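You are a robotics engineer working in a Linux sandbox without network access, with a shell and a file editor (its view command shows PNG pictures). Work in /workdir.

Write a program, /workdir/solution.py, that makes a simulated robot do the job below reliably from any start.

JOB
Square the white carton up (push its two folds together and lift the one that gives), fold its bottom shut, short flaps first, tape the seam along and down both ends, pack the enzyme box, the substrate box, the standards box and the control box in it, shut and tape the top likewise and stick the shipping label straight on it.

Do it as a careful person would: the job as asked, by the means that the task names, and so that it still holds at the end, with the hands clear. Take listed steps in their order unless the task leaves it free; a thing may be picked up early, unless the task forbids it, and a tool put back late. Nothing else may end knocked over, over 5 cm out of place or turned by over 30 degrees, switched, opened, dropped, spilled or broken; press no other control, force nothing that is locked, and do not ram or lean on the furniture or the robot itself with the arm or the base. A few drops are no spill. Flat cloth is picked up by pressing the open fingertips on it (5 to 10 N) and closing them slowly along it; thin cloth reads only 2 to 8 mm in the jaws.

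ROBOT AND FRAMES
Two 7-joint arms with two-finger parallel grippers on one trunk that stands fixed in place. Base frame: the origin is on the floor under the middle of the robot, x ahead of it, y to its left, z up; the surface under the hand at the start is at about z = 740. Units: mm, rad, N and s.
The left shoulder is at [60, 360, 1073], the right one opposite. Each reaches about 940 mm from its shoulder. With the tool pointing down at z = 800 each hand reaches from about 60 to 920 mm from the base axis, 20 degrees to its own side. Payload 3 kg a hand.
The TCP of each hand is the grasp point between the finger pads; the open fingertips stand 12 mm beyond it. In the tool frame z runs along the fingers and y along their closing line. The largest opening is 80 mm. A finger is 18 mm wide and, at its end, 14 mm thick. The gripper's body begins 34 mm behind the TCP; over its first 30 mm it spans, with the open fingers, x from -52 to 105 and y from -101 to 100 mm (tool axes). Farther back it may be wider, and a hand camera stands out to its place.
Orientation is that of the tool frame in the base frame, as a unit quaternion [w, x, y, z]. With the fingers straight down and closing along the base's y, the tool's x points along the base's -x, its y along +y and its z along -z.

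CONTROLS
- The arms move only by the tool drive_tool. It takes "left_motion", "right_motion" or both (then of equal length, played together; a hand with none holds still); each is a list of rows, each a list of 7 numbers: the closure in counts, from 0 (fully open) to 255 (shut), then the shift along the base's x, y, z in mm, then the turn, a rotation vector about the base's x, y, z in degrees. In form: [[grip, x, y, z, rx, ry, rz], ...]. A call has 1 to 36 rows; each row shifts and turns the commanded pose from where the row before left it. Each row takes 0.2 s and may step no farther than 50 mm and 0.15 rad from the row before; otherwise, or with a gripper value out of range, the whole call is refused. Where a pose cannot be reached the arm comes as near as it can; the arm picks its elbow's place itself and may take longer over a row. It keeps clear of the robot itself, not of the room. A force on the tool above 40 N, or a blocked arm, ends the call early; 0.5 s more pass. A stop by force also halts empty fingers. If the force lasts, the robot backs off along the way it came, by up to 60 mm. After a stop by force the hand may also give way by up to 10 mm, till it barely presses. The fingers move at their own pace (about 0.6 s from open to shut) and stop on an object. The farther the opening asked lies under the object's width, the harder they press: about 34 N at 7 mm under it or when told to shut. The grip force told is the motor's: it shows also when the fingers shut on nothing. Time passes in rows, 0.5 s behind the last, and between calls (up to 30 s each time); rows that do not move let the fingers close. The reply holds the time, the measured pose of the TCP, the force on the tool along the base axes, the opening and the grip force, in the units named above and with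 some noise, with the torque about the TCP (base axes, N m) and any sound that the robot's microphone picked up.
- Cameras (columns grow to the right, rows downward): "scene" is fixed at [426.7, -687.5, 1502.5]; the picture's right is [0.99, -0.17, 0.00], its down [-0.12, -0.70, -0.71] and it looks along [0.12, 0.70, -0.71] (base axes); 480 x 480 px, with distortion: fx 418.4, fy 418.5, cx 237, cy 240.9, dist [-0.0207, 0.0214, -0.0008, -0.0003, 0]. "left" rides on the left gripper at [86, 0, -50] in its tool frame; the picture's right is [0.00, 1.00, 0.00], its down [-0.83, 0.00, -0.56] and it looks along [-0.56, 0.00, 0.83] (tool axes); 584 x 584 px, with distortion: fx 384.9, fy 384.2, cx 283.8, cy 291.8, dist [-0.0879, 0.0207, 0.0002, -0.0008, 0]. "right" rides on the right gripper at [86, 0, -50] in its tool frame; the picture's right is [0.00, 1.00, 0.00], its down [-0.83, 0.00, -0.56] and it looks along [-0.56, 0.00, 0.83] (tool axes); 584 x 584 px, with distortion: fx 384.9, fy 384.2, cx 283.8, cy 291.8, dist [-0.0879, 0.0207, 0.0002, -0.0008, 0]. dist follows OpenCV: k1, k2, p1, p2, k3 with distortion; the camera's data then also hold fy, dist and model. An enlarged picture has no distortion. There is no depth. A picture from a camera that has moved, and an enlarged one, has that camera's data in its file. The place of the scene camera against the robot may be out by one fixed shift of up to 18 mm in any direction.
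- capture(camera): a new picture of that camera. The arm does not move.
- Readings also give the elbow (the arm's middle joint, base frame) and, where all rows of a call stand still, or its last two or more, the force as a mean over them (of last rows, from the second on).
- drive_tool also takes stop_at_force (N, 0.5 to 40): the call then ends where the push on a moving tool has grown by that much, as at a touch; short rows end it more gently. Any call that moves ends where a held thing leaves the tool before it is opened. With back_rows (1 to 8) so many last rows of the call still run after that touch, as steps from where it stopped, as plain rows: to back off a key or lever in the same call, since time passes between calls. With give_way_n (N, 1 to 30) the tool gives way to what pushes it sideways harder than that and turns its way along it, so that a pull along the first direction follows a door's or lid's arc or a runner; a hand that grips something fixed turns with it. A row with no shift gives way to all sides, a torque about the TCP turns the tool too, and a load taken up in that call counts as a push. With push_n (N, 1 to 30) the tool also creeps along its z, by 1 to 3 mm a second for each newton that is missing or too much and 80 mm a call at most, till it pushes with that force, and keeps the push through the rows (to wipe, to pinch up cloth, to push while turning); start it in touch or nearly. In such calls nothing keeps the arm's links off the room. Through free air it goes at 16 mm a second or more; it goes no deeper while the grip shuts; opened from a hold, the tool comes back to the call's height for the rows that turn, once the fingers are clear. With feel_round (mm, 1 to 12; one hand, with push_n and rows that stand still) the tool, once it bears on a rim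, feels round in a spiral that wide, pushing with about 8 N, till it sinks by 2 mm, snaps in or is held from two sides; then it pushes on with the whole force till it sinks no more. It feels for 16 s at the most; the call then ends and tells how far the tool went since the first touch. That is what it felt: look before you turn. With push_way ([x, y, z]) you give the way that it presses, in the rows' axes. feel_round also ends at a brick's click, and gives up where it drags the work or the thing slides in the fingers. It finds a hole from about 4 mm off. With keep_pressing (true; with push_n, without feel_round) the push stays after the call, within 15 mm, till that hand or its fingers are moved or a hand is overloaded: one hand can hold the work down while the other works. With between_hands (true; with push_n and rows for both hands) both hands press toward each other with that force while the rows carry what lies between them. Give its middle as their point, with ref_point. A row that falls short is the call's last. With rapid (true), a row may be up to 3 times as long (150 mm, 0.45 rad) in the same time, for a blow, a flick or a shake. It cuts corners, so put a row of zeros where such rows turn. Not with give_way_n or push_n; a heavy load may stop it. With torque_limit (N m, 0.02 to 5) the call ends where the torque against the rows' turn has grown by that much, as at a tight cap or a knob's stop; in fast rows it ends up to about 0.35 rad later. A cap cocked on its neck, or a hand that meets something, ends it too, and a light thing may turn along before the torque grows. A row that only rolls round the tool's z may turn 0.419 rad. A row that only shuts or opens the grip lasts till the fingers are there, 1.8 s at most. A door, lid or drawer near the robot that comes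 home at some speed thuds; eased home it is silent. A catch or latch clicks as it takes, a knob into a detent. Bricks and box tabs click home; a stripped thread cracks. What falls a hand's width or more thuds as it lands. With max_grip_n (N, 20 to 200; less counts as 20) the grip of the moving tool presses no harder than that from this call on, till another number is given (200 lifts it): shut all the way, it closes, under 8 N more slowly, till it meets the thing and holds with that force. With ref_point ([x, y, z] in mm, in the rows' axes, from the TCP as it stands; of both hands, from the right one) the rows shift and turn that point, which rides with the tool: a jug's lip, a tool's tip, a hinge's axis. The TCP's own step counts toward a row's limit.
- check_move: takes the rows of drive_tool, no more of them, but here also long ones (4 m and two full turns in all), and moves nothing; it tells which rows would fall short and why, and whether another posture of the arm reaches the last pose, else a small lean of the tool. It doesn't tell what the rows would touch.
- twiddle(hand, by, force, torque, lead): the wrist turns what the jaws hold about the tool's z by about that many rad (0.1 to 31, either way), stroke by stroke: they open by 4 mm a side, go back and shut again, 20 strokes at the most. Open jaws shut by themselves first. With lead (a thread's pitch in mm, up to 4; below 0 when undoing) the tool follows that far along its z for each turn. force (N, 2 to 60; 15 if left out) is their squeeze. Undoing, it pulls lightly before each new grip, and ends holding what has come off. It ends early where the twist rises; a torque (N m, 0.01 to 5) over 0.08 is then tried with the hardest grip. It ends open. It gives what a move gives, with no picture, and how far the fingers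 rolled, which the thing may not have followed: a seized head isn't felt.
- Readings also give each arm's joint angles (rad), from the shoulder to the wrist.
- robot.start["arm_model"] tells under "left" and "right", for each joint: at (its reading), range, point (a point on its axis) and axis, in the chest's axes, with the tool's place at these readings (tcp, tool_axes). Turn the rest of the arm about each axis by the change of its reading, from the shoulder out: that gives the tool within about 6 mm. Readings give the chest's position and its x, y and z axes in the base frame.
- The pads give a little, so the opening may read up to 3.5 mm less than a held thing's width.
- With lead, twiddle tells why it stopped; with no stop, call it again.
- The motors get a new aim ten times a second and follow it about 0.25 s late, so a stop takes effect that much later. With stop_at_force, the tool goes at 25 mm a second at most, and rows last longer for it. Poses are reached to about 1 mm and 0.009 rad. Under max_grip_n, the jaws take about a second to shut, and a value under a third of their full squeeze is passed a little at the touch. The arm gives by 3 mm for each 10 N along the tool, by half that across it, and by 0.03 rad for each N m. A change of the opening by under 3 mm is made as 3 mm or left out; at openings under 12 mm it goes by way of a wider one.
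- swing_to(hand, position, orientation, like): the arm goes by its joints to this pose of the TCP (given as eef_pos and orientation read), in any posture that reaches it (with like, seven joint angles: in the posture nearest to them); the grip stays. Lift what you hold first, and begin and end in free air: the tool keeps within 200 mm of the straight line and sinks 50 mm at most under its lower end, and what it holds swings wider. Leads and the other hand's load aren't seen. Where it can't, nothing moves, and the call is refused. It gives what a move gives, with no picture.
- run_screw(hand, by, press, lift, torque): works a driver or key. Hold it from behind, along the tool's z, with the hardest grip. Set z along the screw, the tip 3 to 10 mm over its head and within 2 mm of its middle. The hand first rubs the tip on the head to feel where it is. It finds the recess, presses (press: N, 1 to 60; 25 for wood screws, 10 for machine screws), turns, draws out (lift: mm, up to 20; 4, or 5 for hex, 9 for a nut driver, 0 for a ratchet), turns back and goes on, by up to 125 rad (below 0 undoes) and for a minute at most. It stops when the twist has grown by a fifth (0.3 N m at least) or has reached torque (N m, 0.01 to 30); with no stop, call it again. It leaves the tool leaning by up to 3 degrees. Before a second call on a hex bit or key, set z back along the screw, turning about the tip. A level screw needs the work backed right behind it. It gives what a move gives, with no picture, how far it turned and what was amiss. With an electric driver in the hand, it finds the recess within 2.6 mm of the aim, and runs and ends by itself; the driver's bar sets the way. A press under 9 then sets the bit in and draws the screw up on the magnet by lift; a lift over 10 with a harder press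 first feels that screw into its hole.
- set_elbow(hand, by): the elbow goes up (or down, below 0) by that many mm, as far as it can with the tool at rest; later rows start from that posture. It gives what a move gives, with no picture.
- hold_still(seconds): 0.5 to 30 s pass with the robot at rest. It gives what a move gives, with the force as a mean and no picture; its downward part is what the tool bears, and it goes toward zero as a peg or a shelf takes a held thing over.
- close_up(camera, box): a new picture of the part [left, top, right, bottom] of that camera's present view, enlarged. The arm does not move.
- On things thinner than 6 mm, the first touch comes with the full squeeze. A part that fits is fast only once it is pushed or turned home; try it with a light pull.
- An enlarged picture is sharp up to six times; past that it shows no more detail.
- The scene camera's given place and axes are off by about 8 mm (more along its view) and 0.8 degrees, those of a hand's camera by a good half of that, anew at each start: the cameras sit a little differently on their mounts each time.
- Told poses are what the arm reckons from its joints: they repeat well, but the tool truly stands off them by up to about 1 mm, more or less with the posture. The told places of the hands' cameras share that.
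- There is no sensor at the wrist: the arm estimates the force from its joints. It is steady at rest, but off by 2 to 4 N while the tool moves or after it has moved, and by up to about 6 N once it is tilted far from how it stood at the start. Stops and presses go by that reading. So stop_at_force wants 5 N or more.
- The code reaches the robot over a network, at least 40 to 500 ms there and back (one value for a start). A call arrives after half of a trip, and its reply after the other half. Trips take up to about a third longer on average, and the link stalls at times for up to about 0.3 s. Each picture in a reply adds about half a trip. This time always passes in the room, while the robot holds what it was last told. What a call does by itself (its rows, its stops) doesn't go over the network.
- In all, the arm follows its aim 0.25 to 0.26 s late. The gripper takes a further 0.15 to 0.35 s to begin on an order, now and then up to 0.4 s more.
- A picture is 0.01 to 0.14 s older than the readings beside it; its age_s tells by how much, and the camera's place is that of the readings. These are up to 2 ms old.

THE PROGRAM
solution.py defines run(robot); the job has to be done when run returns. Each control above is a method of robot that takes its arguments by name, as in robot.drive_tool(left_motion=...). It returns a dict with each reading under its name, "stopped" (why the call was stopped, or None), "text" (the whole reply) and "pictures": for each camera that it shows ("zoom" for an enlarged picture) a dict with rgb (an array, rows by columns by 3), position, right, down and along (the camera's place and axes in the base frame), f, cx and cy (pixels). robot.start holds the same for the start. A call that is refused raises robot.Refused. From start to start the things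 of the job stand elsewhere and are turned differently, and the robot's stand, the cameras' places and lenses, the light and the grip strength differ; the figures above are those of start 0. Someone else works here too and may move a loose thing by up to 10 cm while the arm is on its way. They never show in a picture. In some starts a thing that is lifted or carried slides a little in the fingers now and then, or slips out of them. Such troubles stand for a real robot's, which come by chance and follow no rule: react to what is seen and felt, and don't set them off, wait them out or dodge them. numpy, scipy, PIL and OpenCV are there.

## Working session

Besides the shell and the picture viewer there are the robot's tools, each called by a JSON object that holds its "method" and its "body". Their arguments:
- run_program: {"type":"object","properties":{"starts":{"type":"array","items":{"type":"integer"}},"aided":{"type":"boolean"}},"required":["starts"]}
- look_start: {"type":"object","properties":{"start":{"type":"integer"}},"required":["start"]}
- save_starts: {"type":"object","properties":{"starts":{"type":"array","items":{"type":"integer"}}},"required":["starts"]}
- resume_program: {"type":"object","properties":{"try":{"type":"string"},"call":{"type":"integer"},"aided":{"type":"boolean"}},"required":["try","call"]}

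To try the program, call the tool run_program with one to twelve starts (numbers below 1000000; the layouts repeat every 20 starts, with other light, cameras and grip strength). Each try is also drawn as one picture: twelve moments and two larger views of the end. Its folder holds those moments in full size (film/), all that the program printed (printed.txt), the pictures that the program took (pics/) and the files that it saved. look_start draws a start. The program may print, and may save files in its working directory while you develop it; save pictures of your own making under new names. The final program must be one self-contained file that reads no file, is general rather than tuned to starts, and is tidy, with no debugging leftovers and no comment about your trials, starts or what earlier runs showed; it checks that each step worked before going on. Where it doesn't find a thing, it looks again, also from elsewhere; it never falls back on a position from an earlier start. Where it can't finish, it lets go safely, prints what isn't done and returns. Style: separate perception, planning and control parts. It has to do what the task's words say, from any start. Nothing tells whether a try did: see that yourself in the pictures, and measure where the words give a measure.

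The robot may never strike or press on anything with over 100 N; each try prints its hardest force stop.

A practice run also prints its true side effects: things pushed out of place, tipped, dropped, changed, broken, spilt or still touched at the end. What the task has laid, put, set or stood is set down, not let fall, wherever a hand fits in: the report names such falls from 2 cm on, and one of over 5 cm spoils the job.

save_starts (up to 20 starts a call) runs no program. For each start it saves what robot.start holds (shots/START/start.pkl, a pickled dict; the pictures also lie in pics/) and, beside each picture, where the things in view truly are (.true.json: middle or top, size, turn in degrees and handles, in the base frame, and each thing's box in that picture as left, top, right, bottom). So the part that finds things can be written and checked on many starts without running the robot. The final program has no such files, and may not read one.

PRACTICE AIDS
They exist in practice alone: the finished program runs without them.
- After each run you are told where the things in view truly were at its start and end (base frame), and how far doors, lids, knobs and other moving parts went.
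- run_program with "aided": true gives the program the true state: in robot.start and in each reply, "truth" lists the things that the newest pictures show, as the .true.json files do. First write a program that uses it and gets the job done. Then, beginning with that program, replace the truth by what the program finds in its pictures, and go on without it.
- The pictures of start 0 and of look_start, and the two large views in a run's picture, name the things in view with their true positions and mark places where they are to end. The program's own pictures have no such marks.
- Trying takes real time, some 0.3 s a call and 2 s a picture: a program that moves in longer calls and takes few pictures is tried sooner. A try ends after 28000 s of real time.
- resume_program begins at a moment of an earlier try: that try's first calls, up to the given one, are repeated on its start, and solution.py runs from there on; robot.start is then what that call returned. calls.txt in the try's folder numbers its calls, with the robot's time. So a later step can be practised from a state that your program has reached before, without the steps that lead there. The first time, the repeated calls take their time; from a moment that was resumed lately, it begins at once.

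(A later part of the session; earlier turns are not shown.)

{"method": "resume_program", "body": {"try": "064_start7", "call": 59, "aided": true}}

```text
start 7: the program ran to its end; ended at 782 s after 234 calls; force stops 0; side effects: kit enzyme is still touched; enzyme box was let fall 5 cm into its place; picture: runs/065_start7/film.png
truly, at the start (base frame, mm): white carton middle [389.0, 288.0, 742.0], turned -55.0 degrees; enzyme box middle [615.0, 343.0, 758.0], turned 159.0 degrees; white carton inside top [352.0, 263.0, 828.0], turned -55.0 degrees; substrate box middle [471.0, 537.0, 759.0], turned -115.0 degrees; standards box middle [368.0, 502.0, 757.0], turned -23.0 degrees; control box middle [667.0, 467.0, 756.0], turned -80.0 degrees; shipping label middle [435.0, -408.0, 815.0], turned -112.0 degrees; white carton back bottom flap middle [410.0, 95.0, 752.0], turned to 0.0 degrees (shut 90.0, open 0.0); white carton back wall middle [487.0, 150.0, 752.0], turned to 178.0 degrees (shut 90.0, open 0.0); blue tape gun middle [482.0, -205.0, 769.0], turned 6.0 degrees; white carton left top flap middle [442.0, 369.0, 749.0], turned to 0.0 degrees (shut 90.0, open 0.0); white carton back top flap middle [563.0, 204.0, 752.0], turned to 0.0 degrees (shut 90.0, open 0.0); white carton left wall middle [369.0, 317.0, 749.0], turned to 2.0 degrees (shut 90.0, open 0.0); white carton front top flap middle [465.0, 342.0, 742.0], turned to 0.0 degrees (shut 90.0, open 0.0); leaflet middle [809.0, 53.0, 873.0], turned -91.0 degrees; white carton front bottom flap middle [312.0, 234.0, 742.0], turned to 0.0 degrees (shut 90.0, open 0.0)
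truly, at the end (base frame, mm): white carton middle [461.0, 203.0, 792.0], turned -2.0 degrees; enzyme box middle [525.0, 624.0, 775.0], turned 50.0 degrees; white carton inside top [458.0, 116.0, 748.0], turned -2.0 degrees; substrate box middle [464.0, 599.0, 759.0], turned -80.0 degrees; standards box middle [381.0, 598.0, 757.0], turned 100.0 degrees; control box middle [633.0, 599.0, 756.0], turned -80.0 degrees; shipping label middle [435.0, -408.0, 815.0], turned -112.0 degrees; label feeder middle [459.0, -418.0, 777.0], turned -112.0 degrees; blue tape gun middle [484.0, -205.0, 769.0], turned 6.0 degrees; white carton front top flap middle [461.0, 234.0, 873.0], turned to -45.4 degrees (shut 90.0, open 0.0)
truly, parts that move: white carton back bottom flap turns from 90 (shut) to 0 (open) degrees: 0 at the start, -86.6 to 90.3 on the way, 90.2 at the end; white carton back wall turns from 90 (shut) to 0 (open) degrees: 178 at the start, 45 to 178 on the way, 92.3 at the end; white carton left top flap turns from 90 (shut) to 0 (open) degrees: 0 at the start, -36.5 to 0 on the way, -36.5 at the end; white carton back top flap turns from 90 (shut) to 0 (open) degrees: 0 at the start, -86.6 to 1.5 on the way, -45.1 at the end; white carton left wall turns from 90 (shut) to 0 (open) degrees: 2 at the start, 2 to 135 on the way, 87.7 at the end; white carton front top flap turns from 90 (shut) to 0 (open) degrees: 0 at the start, -87.2 to 0.9 on the way, -45.4 at the end; white carton front bottom flap turns from 90 (shut) to 0 (open) degrees: 0 at the start, -86 to 90.3 on the way, 90.2 at the end; white carton left bottom flap turns from 90 (shut) to 0 (open) degrees: 0 at the start, 0 to 151.6 on the way, 90 at the end
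): the held thing left the tool; the commanded pose is now the measured one
  174 saw 471.3 110.2 0.5 187.0 53.4 53.4 92.3 91.1
  186 raised l[ 0  2 18]w43.3q0.6,-0.2,0.1,2.8,-0.4,0.4,1.0 r[ 0  1 -6]w21.8q-0.9,0.5,0.6,2.5,1.2,1.7,0.3 
  189 free l[ 0  2 18]w43.3q0.6,-0.2,0.1,2.8,-0.4,0.4,1.0 r[ 0  1 -7]w21.8q-0.2,0.8,0.8,1.7,1.7,1.2,0.6 
       471.2 109.5 0.7 187.
  192 up l[-1  2 19]w43.3q0.6,-0.2,0.1,2.8,-0.4,0.4,1.0 r[ 4  0 -8]w23.0q-0.3,0.7,0.9,1.8,1.8,1.2,0.6 rip2
  193 edge l[ 0  2 18]w43.3q0.6,-0.2,0.1,2.8,-0.4,0.4,1.0 r[ 1  0 -7]w21.8q-0.3,0.7,0.9,1.8,1.8,1.1,0.6 rip1
  201 top 9 l[ 0  2 18]w43.7q0.6,-0.2,0.1,2.8,-0.4,0.4,1.0 r[2 1 3]w21.8q-0.2,0.8,0.9,1.7,1.8,1.1,0.8 
  202 top l[ 1  2 17]w43.7q0.6,-0.2,0.1,2.8,-0.4,0.4,1.0 r[0 2 4]w21.8q-0.3,0.6,1.0,2.0,1.9,1.1,0.7 rip2
  205 end l[0 1 0]w43.7q0.4,-0.7,-0.4,3.0,-0.5,0.5,0.4 r[-1  1 -7]w21.8q-0.7,0.1,1.4,2.5,2.3,1.4,0.6 rip4
  212 round l[-1  2 15]w79.6q0.8,0.2,-0.3,2.3,0.1,0.7,0.4 r[ 0  2 -6]w21.8q-0.4,-0.5,1.6,2.9,2.5,1.7,-0.9 
  219 wall -132 l[ 1  3 16]w79.6q0.8,0.2,-0.3,2.2,0.1,0.7,0.4 r[-6  2 -6]w21.8q-0.5,-0.5,1.6,2.8,2.5,1.7,-0.9 rip1
  220 near wall l[ 1  4 14]w80.0q0.8,0.2,-0.3,2.2,0.1,0.7,0.4 r[-7  2 -4]w21.8q-0.7,-0.5,1.9,2.8,2.5,1.8,-0.9 rip2
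       473.1 109.0 1.0 187.
  heard 226 snap
  226 cut 38 l[ 1  3 14]w80.0q0.8,0.2,-0.3,2.2,0.1,0.7,0.4 r[-1  1 -6]w21.8q-0.6,-0.2,1.4,2.7,2.3,1.7,-0.2 
  233 laid l[0 1 0]w80.0q0.7,-0.1,-0.6,2.4,-0.1,0.8,0.2 r[ 1  1 -4]w21.8q-0.0,0.4,0.3,2.5,-0.1,0.7,0.2 
  238 saw 472.0 110.0 1.0 187.0 90.3 90.3 92.2 91.0
flip 239 653.3
  242 squeeze l[-4 12  0]w80.0q1.7,-1.3,-2.0,2.6,-0.1,0.4,-1.9 r[  0 -10   0]w80.0q-0.1,0.5,0.6,2.3,1.7,0.8,-2.8 
open2 246 681.8
  250 saw 462.3 112.0 -0.1 102.8 0.8 0.6 -0.0 0.0
  253 spread l[-1  0  6]w59.7q1.2,0.1,-0.9,2.7,0.6,0.4,-1.8 r[1 2 3]w60.1q-0.1,0.3,0.7,2.4,-0.2,0.4,-0.8 
  258 saw 462.5 112.3 0.1 102.8 -45.5 -45.2 -0.0 0.0
  263 near flap l[0 2 2]w3.1q0.8,0.3,-0.4,2.2,0.4,0.7,-1.4 r[ 0  0 -1]w0.0q-0.0,0.3,1.0,2.4,-0.3,0.5,-0.3 
  269 saw 461.6 116.0 -1.6 102.8 -45.4 -45.1 -36.5 -0.5
enzyme 270 734.4
AGAIN 280 the arm stopped: stopped in row 4 (left hand): the held thing left the tool; the commanded pose is now the measured one
TROUBLE 290 the arm stopped: stopped in row 2 (left hand): the force on the tool changed by as much as was asked; the commanded pose now lies on the row's line, as far along as the tool got
  290  l[0 1 2]w66.7q-0.4,0.6,-0.1,2.4,0.1,-0.2,-3.0 r[ 1  1 -1]w80.0q-0.7,-0.4,0.5,2.4,0.2,1.1,-0.4
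```

```bash
cd /workdir && wc -l src/*.py && cat b
```

```text
   73 src/aid.py
  158 src/arms.py
  138 src/base.py
    5 src/extra.py
  511 src/job.py
  364 src/plan.py
   14 src/truesee.py
 1263 total
#!/usr/bin/env python3
"""./b [true] [from RUN STEP] [upto STEP] | ./b final"""
import sys,pickle,base64,glob,json
a=sys.argv[1:]; rd=lambda n:open(f'/workdir/src/{n}.py').read()
s=rd('base')+rd('truesee' if 'true' in a else 'see')+rd('plan')+rd('arms')+rd('job')
if 'final' not in a:
    s+=rd('aid'); FROM=None
    if 'from' in a:
        i=a.index('from'); d=glob.glob(f'/workdir/runs/{a[i+1]}*')[0] if '_' not in a[i+1] else '/workdir/runs/'+a[i+1]; m=pickle.load(open(d+'/log.pkl','rb'))['marks'][a[i+2]]
        FROM=(a[i+2],base64.b64encode(pickle.dumps(m)).decode()); print('resume',d.split('/')[-1],m['call'])
    L=[json.load(open(glob.glob(f'/workdir/runs/03[012]_start{i}/truth.json')[0]))['white carton']['centre'] for i in range(20)]
    s+=f"FROM={FROM!r}\nUPTO={a[a.index('upto')+1] if 'upto' in a else None!r}\nLAYOUTS={L}\n"
    if 'extra' in a: s+=rd('extra')
compile(s,'solution.py','exec'); open('/workdir/solution.py','w').write(s)
```

```bash
cd /workdir && cat src/base.py src/plan.py
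```

```text
"""Sets up a flat carton, packs four boxes in it, tapes it shut and labels it.

Parts: geometry, perception (pictures -> places), planning (places -> tool poses) and control
(arm motions and the checked steps of the job). Lengths are in mm and angles in degrees.
"""
import itertools
from collections import namedtuple
from dataclasses import dataclass, field, replace

import cv2
import numpy as np
from scipy import ndimage, optimize
from scipy.spatial.transform import Rotation

# ======================================================================================
# Geometry
# ======================================================================================

X, Y, Z = np.eye(3)
HANDS = ("left", "right")
SHOULDER = {"left": np.array([60.0, 360, 1073]), "right": np.array([60.0, -360, 1073])}
TABLE_Z = 740.0
TABLE_WIDTH = 1200.0

CARD = 3.5                                  # thickness of the card
HALF_LENGTH, HALF_WIDTH = 121.75, 86.75     # carton's middle to the middle of its walls
WALL, FLAP = 101.0, 85.5
RIM_BOTTOM_UP, RIM_UPRIGHT = 187.0, 102.75  # hinges of the upper long flaps over the table
BOX_SIZES = {"enzyme": (70, 45, 36), "substrate": (80, 50, 38),
             "standards": (75, 42, 34), "control": (60, 40, 32)}
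LABEL_LENGTH, LABEL_WIDTH, FEEDER_HEIGHT = 114.0, 76.0, 75.0
LABEL_OVERHANG = 24.0                       # free end that stands out over the feeder

# The tape gun as it lies: x from its handle to its roller, z up from the table.
GUN_GRIP = np.array([-45, -18, 41.5])
GUN_HANDLE_WIDTH = 22.0
GUN_ROLLER = np.array([141.5, -50.5, 29])
GUN_ROLL, GUN_ROLL_RADIUS = np.array([41, 8.5, 53]), 54.0
TAIL = 43.0                                 # how far the roller runs down each end wall


class Trouble(Exception):
    """A step did not go as planned."""


def vec(*parts):
    return np.array(parts if len(parts) > 1 else parts[0], float)


def unit(v):
    return vec(v) / np.linalg.norm(v, axis=-1, keepdims=True)


def sin(angle):
    return np.sin(np.radians(angle))


def cos(angle):
    return np.cos(np.radians(angle))


def wrap(angle, period=360):
    return (angle + period / 2) % period - period / 2


def heading(v):
    return np.degrees(np.arctan2(v[1], v[0]))


def level_distance(a, b):
    return np.hypot(a[0] - b[0], a[1] - b[1])


def rot(axis, angle):
    return Rotation.from_rotvec(unit(axis) * np.radians(angle)).as_matrix()


def frame(z, y):
    """The rotation whose z axis is z and whose y axis is nearest to y."""
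    z = unit(z)
    y = unit(y - z * np.dot(y, z))
    return np.column_stack([np.cross(y, z), y, z])


@dataclass
class Place:
    """Where a thing is on the table; `along` and `across` are its own x and y."""
    x: float
    y: float
    yaw: float

    @property
    def along(self):
        return vec(cos(self.yaw), sin(self.yaw), 0)

    @property
    def across(self):
        return vec(-sin(self.yaw), cos(self.yaw), 0)

    def at(self, along=0.0, across=0.0, up=0.0):
        return vec(self.x, self.y, TABLE_Z + up) + self.along * along + self.across * across

    def to_base(self, points):
        return self.at() + np.asarray(points) @ rot(Z, self.yaw).T

    def to_own(self, points):
        return (points - self.at()) @ rot(Z, self.yaw)

    def near(self, other, distance, angle, period=360):
        return (level_distance(self.at(), other.at()) < distance
                and abs(wrap(self.yaw - other.yaw, period)) < angle)


@dataclass
class Box(Place):
    """A box; its size is length, width and height as it lies."""
    size: tuple


@dataclass
class Tube(Place):
    """The carton lying on its front wall, `along` from bottom to top; flat at a corner of 0."""
    corner: float = 2.0


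@dataclass
class Carton(Place):
    """The standing carton, `along` its seam. Its upper flaps stand up at 0 and are shut at 90."""
    rim: float = RIM_UPRIGHT
    left: float = 0.0
    right: float = 0.0
    near_flap: float = 0.0
    far_flap: float = 0.0

    def lid(self, along=0.0, across=0.0, up=0.0):
        """A point given from the middle of the shut upper face."""
        return self.at(along, across, self.rim + CARD / 2 + up)


# ======================================================================================
# Planning
# ======================================================================================

Pose = namedtuple("Pose", "p R opening", defaults=(None, None, None))   # None: as it is
DOWN = frame(-Z, Y)
CAMERA_IN_TOOL = vec(86, 0, -50)
CAMERA_TILT = 34.2
HAND_ON_GUN = DOWN @ rot(Y, 20)
PAD = 12.0      # the fingertips stand this far beyond the TCP

# Per box: its row (0 is the near one), where its middle and the TCP go across the carton, and
# how far the hand leans so that its camera clears the wall.
Berth = namedtuple("Berth", "row across tcp_across lean")
BERTHS = {"enzyme": Berth(0, -23, 0, 22), "substrate": Berth(0, 39, 26, 33),
          "standards": Berth(1, -25, 0, 22), "control": Berth(1, 48, 30, 35)}


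def shifted(pose, shift):
    return pose._replace(p=pose.p + shift)


def opened(pose, opening):
    return pose._replace(opening=opening)


def leaning(out, angle):
    """Fingers down with the camera on the side `out`, the hand leaning that way."""
    return frame(-Z * cos(angle) - out * sin(angle), np.cross(-Z, out))


def touching(point, R, tool_point, opening=None):
    """The pose that brings a point of the tool to a point of the room."""
    return Pose(point - R @ vec(tool_point), R, opening)


def fingertips_on(point, normal, R, opening):
    """The pose in which the rounded fingertips just touch a surface."""
    return touching(point + 5 * normal, R, (-4, 0, 7), opening)


def press_pose(point, out, lean, opening):
    """Fingertips on a level surface."""
    return touching(point + 5 * Z, leaning(out, lean), (4, 0, 7), opening)


def viewing(eye, target, out=None):
    """The pose from which the hand's camera at `eye` looks at `target`, fingers out of the way."""
    look = unit(vec(target) - vec(eye))
    out = unit(-look * (1, 1, 0)) if out is None else out
    R = frame(look, np.cross(-Z, out)) @ rot(Y, CAMERA_TILT)
    return touching(vec(eye), R, CAMERA_IN_TOOL, 80)


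def survey_poses():
    """Pairs of poses that show the whole table to both cameras from well different sides."""
    views = [((470, 330, 1290), (610, 330, 740), 0), ((520, 130, 1270), (600, 20, 740), -60),
             ((600, 400, 1170), (680, 100, 780), -105), ((420, 330, 1130), (720, 170, 780), 35)]

    def view(index, side):
        eye, target, yaw = views[index]
        mirror = vec(1, side, 1)
        return viewing(mirror * eye, mirror * target, rot(Z, yaw * side) @ -X)

    return [(view(i, 1), view(j, -1)) for i, j in ((0, 1), (3, 2), (2, 0), (1, 3))]


def carton_view_poses(middle):
    """The left camera over the left side, the right one over the far right corner."""
    x, y = max(middle[0], 520), middle[1]
    return (viewing((x - 80, y + 270, TABLE_Z + 410), middle),
            viewing((x + 170, y - 240, TABLE_Z + 410), middle))


@dataclass
class Workplace:
    """Where on the table the steps are done, given its edges, the leaflet's foot and the gun."""
    front: float
    left: float
    back: float
    gun: Place

    @property
    def free_from(self):
        return self.gun.at(*GUN_ROLL)[1] + GUN_ROLL_RADIUS

    @property
    def standing(self):
        return Place(max(self.front + 137, np.clip(self.back - 250, 460, 520)), max(self.free_from + 250, 60), 0)

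    @property
    def lying(self):
        return Place(max(self.front + 140, 520), self.free_from + 382, 0)

    @property
    def slots(self):
        """Where the boxes wait, clear of the work and turned as the packing hand needs them."""
        first = max(380, self.front + 50)
        return [Place(first + 84 * i, self.left - 52, 100) for i in range(len(BOX_SIZES))]


def footprint_gap(place, half_sizes, box):
    """The gap between a rectangle on the table and a box."""
    grid = np.linspace(-0.5, 0.5, 9)
    points = box.to_base([(u * box.size[0], v * box.size[1], 0) for u in grid for v in grid])
    beyond = np.abs(place.to_own(points)[:, :2]) - half_sizes
    return np.min(np.linalg.norm(np.maximum(beyond, 0), axis=1) + np.minimum(beyond.max(1), 0))


def room_for(name, place, boxes):
    """The room left round a box and the fingers that hold it, were it put at this place."""
    length, width, _ = boxes[name].size
    return min(footprint_gap(place, half_sizes, box)
               for other, box in boxes.items() if other != name
               for half_sizes in ((length / 2, width / 2), (9, width / 2 + 24)))


def next_parking_move(workplace, boxes):
    """The next box to move and where to; None once each lies in a slot."""
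    def lies_in(box, slot):
        return box.near(slot, 8, 10, 180)

    waiting = [n for n, b in boxes.items() if not any(lies_in(b, s) for s in workplace.slots)]
    if not waiting:
        return None
    waiting.sort(key=lambda name: -boxes[name].y)
    for name in waiting:
        free = [slot for slot in workplace.slots if room_for(name, slot, boxes) > 4]
        if free:
            return name, min(free, key=lambda slot: abs(slot.x - boxes[name].x))
    aside = [replace(slot, y=slot.y - shift) for slot in workplace.slots for shift in (100, 140)]
    return waiting[0], max(aside, key=lambda place: room_for(waiting[0], place, boxes))


def forward_pull(workplace, tube, boxes, name):
    """How a box has to be slid before the hand fits between it and what stands at the back of
    the table; None if it needn't be."""
    box = boxes[name]
    ahead = np.abs(vec(cos(box.yaw), sin(box.yaw)))
    limit = workplace.front + 495
    if box.y < workplace.left - 230:
        limit = min(limit, max(workplace.front + 425, box.x + ahead @ box.size[:2] / 2 + 55))
    excess = box.x + ahead @ (18, 101) - limit
    if excess <= 0:
        return None

    def room(pull):
        moved = replace(box, x=box.x + pull[0], y=box.y + pull[1])
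        flat = Place(*tube.at(0, -85)[:2], tube.yaw)
        return min(25 - abs(pull[1]) / 100, room_for(name, moved, boxes),
                   footprint_gap(flat, (136, 205), moved))

    return max((vec(-1, aside, 0) * (excess + 6) for aside in np.linspace(-1, 1, 5)), key=room)


def box_grasp(place, size, floor=0.0):
    """Straight from above and across the box, with the wrist well within its range."""
    middle = heading(place.at() - SHOULDER["left"]) + 40
    yaw = middle + wrap(place.yaw - middle, 180)
    return Pose(place.at(up=floor + size[2] - 5), rot(Z, yaw) @ DOWN, size[1] + 20)


def packing_grasp(box, berth):
    """Leaning and off the box's middle, as the hand has to stand in the carton."""
    out = box.along * np.sign(box.along[1])
    point = box.at(up=box.size[2] - 2) + out * (berth.tcp_across - berth.across)
    return Pose(point, leaning(out, -berth.lean), box.size[1] + 22)


def packing_pose(carton, size, berth):
    """Where the box is let go. The hand fits only into the carton's middle, so the near row is
    set down on an edge, leaning outwards, and settles as the fingers open."""
    _, width, height = size
    R = leaning(carton.across, -berth.lean)
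    if berth.row == 1:
        return Pose(carton.at(6, berth.tcp_across, 2 + height), R)
    tip = rot(carton.across, 25)
    edge = carton.at(-21, berth.tcp_across, 4.5)
    return Pose(edge + tip @ (Z * (height - 2) - carton.along * width / 2), tip @ R)


def nudging_path(carton, name):
    """Finger moves inside the carton that make room for the next box."""
    def pose(along, across, up, lean, opening):
        return Pose(carton.at(along, across, up), leaning(carton.across, -lean), opening)

    def push_outwards(across, lean, widest):
        return ([pose(4, across, 75, lean, 0)] * 3
                + [pose(4, across, 40, lean, w) for w in (0, *range(15, widest + 1, 10), widest, 30)]
                + [pose(4, across, 75, lean, 30)])

    if name == "enzyme":
        aside = [(36, 75, 36), (36, 75, 36), (36, 40, 36), (-2, 40, 19), (8, 40, 24), (8, 75, 24)]
        return push_outwards(0, 20, 45) + [pose(-6, *numbers, 70) for numbers in aside]
    return push_outwards(34, 36, 65) if name == "substrate" else []


def dragging_poses(tube, up):
    """Both hands' fingertips on the flat carton."""
    R = rot(Z, tube.yaw) @ DOWN
    return [Pose(tube.at(35, across, PAD + up), R, 60) for across in (50, -220)]


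def wall_direction(tube, corner):
    return -tube.across * cos(corner) + Z * sin(corner)


def fold_stop_pose(tube, corner, gap=0.0):
    """The left fingertips against the fold that stays on the table."""
    risen = np.clip((corner - 30) / 50, 0, 1)
    point = tube.at(0, np.interp(corner, (2, 45, 88), (119, 122, 126)) + gap, 8) + wall_direction(tube, corner) * 38 * risen
    return touching(point, leaning(tube.across, 39 * risen), (-9, 0, 6), 50)


def fold_lift_pose(tube, corner, gap=0.0):
    """The right hand with the edge of one pad in the crease of the fold that gives; a flat pad
    would have no lever on it. Towards square its other fingertip comes down on the upper wall."""
    R = rot(tube.along, np.interp(corner, (20, 60), (12, 9))) @ frame(-Z, tube.across)
    push = np.interp(corner, (2, 45, 88), (3.5, 1, -2)) - gap
    point = (tube.at(0, push - 120, np.interp(corner, (30, 70), (CARD + 0.5, -3)))
             + wall_direction(tube, corner) * 170)
    return touching(point, R, (0, -40, PAD), 80)


def upper_wall_pose(tube, corner, up):
    """That other fingertip on the upper wall."""
    R = rot(tube.along, np.interp(corner, (95, 110), (9, 0))) @ frame(-Z, tube.across)
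    point = tube.at(0, -43, 2 * CARD + up) + wall_direction(tube, corner) * 170
    return touching(point, R, (0, 40, PAD), 80)


def standing_up_path(tube, goal):
    """Holding the upper bottom flap: roll the carton onto its top, then turn and slide it."""
    R = rot(Z, 5) @ frame(tube.along, -Z)
    edge = tube.at(135, -170 * cos(tube.corner), 1)
    arm = -255 * tube.along + 174 * Z
    path = [Pose(edge - tube.along * 200 * sin(a) + rot(tube.across, a) @ arm,
                 rot(tube.across, a) @ R) for a in range(0, 91, 3)]
    middle, stood = edge - tube.along * 112, path[-1]
    for share in np.linspace(0, 1, 25):
        turn = rot(Z, share * (goal.yaw - tube.yaw - 90))
        path.append(Pose(middle + share * (goal.at(up=1) - middle) + turn @ (stood.p - middle),
                         turn @ stood.R))
    return path


def flap_axes(out, angle):
    """A flap's direction from its hinge and the normal of its outer face."""
    return Z * cos(angle) - out * sin(angle), out * cos(angle) + Z * sin(angle)


def spreading_pose(carton, side, angle, reach=68.0, gap=0.0):
    """Fingertips inside the long flap on this side (1 left, -1 right)."""
    out = carton.across * side
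    direction, outer = flap_axes(out, angle)
    point = carton.at(0, side * HALF_WIDTH, carton.rim) + direction * reach - outer * (CARD / 2 + gap)
    return touching(point, leaning(out, 10), (8, 0, 9), 60)


def near_flap_opening_pose(carton, angle, reach=68.0, gap=0.0):
    """The back of the shut right hand's finger inside the near flap."""
    direction, outer = flap_axes(-carton.along, angle)
    R = leaning(-carton.across, 8)
    point = carton.at(-HALF_LENGTH, -15, carton.rim - CARD) + direction * reach - outer * (CARD / 2 + gap)
    return touching(point, R, (0, -14 * np.sign(R[:, 1] @ carton.along), PAD), 0)


def long_flap_pose(carton, side, along, angle, gap=0.0):
    """Fingertips outside the long flap on this side."""
    out = carton.across * side
    direction, outer = flap_axes(out, angle)
    point = (carton.at(along, side * HALF_WIDTH, carton.rim) + outer * (CARD / 2 + gap)
             + direction * np.interp(angle, (-45, 90), (75, 52)))
    return fingertips_on(point, outer, leaning(out, np.interp(angle, (-45, 60), (65, 35))), 70)


def short_flap_pose(carton, end, angle, reach=50.0, gap=0.0):
    """The inner finger of an open hand outside the short flap at this end (1 far, -1 near)."""
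    out = carton.along * end
    direction, outer = flap_axes(out, angle)
    R = leaning(carton.across * end, -8)
    inner = -np.sign(R[:, 1] @ out)
    hinge = carton.at(end * HALF_LENGTH, 0, carton.rim - CARD) + outer * (CARD / 2 + gap)
    if angle < 90:
        point = hinge + direction * (reach + 14) + outer * np.interp(angle, (0, 15), (5, 0))
        if angle < 0:       # the flap leans out, so its edge bears on the finger's back
            point = hinge + direction * FLAP + out * 5 + (reach + 14 - FLAP) * Z
        return touching(point, R, (-9, inner * 54, PAD), 80)
    reach = min(reach, 36 / max(-cos(angle), 1e-3))     # keeps the hand's body over the rim
    return touching(hinge + direction * reach, R, (-9, inner * 40, PAD), 80)


def holding_down_path(carton):
    """One finger on each long flap, closing in as they go down so that the carton isn't shoved."""
    return [press_pose(carton.lid(-75, 0, 65 * cos(angle)), -carton.along, 15,
                       2 * (HALF_WIDTH - 65 * sin(min(angle + 4, 90)))) for angle in (*range(48, 95, 2), 95.5)]


def squeezing_pose(carton, side, middle, roll, gap, turn=0.0):
    """Fingertips on a long wall of the carton, which is rolled about the line between them."""
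    out, droop, yaw = carton.across * side, 20 * cos(roll), rot(Z, turn)
    R = rot(carton.across, roll) @ leaning(out, 90 - droop)
    reach = HALF_WIDTH + CARD / 2 + 5 + gap + 4 * abs(sin(droop))
    return touching(middle + yaw @ out * reach, yaw @ R, (0, 0, 7), 80)


def gun_grasp(gun):
    return Pose(gun.at(*GUN_GRIP), rot(Z, gun.yaw) @ HAND_ON_GUN, 60)


def gun_raising_path(gun):
    """Stands the gun up on its roller before lifting it; held flat, it would pivot in the pads."""
    grip, lying = gun.at(*GUN_GRIP[:2]), rot(Z, gun.yaw)
    spin = Rotation.from_matrix(frame(-Y, X) @ lying.T).as_rotvec()
    rims = vec([GUN_ROLLER + (12 * cos(a), 12 * sin(a), up) for a in range(0, 360, 15) for up in (-29, 25)])
    path = []
    for share in np.linspace(0, 1, 31):
        R = Rotation.from_rotvec(spin * share).as_matrix() @ lying
        height = np.interp(share, (0.8, 1), (0, 25)) - ((rims - GUN_GRIP) @ R[2]).min()
        path.append(Pose(grip + height * Z, R @ HAND_ON_GUN))
    return path


def gun_twist(widening):
    """How far the handle stands askew between the pads, from how much it has forced them open."""
    angles = np.arange(30.0)
    return np.interp(widening, GUN_HANDLE_WIDTH * (1 / cos(angles) - 1) + 18 * sin(angles) / cos(angles), angles)


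def taping_pose(carton, along, up, lean=0.0, twist=0.0):
    """The gun's roller over the seam, its upright handle leaning towards the robot."""
    def leant(angle):
        return rot(carton.across, -angle) @ frame(-carton.across, carton.along)

    grip = carton.lid(along, 0, up) - leant(lean) @ (GUN_ROLLER - GUN_GRIP)
    return Pose(grip, leant(lean + twist) @ HAND_ON_GUN)


@dataclass
class LabelGrip:
    """How the right hand pinches the label's free end: with its camera on the left (side 1) or
    on the right, and swung round the closing line so that the arm has room."""
    side: int
    swing: float

    @classmethod
    def suited_to(cls, label):
        end = label.at(-LABEL_LENGTH / 2)
        side = 1 if wrap(label.yaw - heading(end - SHOULDER["right"])) > 8 else -1
        return cls(side, np.interp(level_distance(end, SHOULDER["right"]), (350, 500), (36, 25)))

    def plane(self, direction, pitch):
        return frame(direction * cos(pitch) - Z * sin(pitch), self.side * Z)

    def pose(self, point, direction, pitch, back=0.0):
        """The TCP `back` behind the point, the pinched end sloping down along `direction`."""
        plane = self.plane(direction, pitch)
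        return Pose(point - plane[:, 2] * back, plane @ rot(Y, self.swing))

    @property
    def laying_posture(self):
        return (0.3, 0.5, 0.7, 2.1, -2.0, 0.8, -2.3 if self.side > 0 else 0.7)
```

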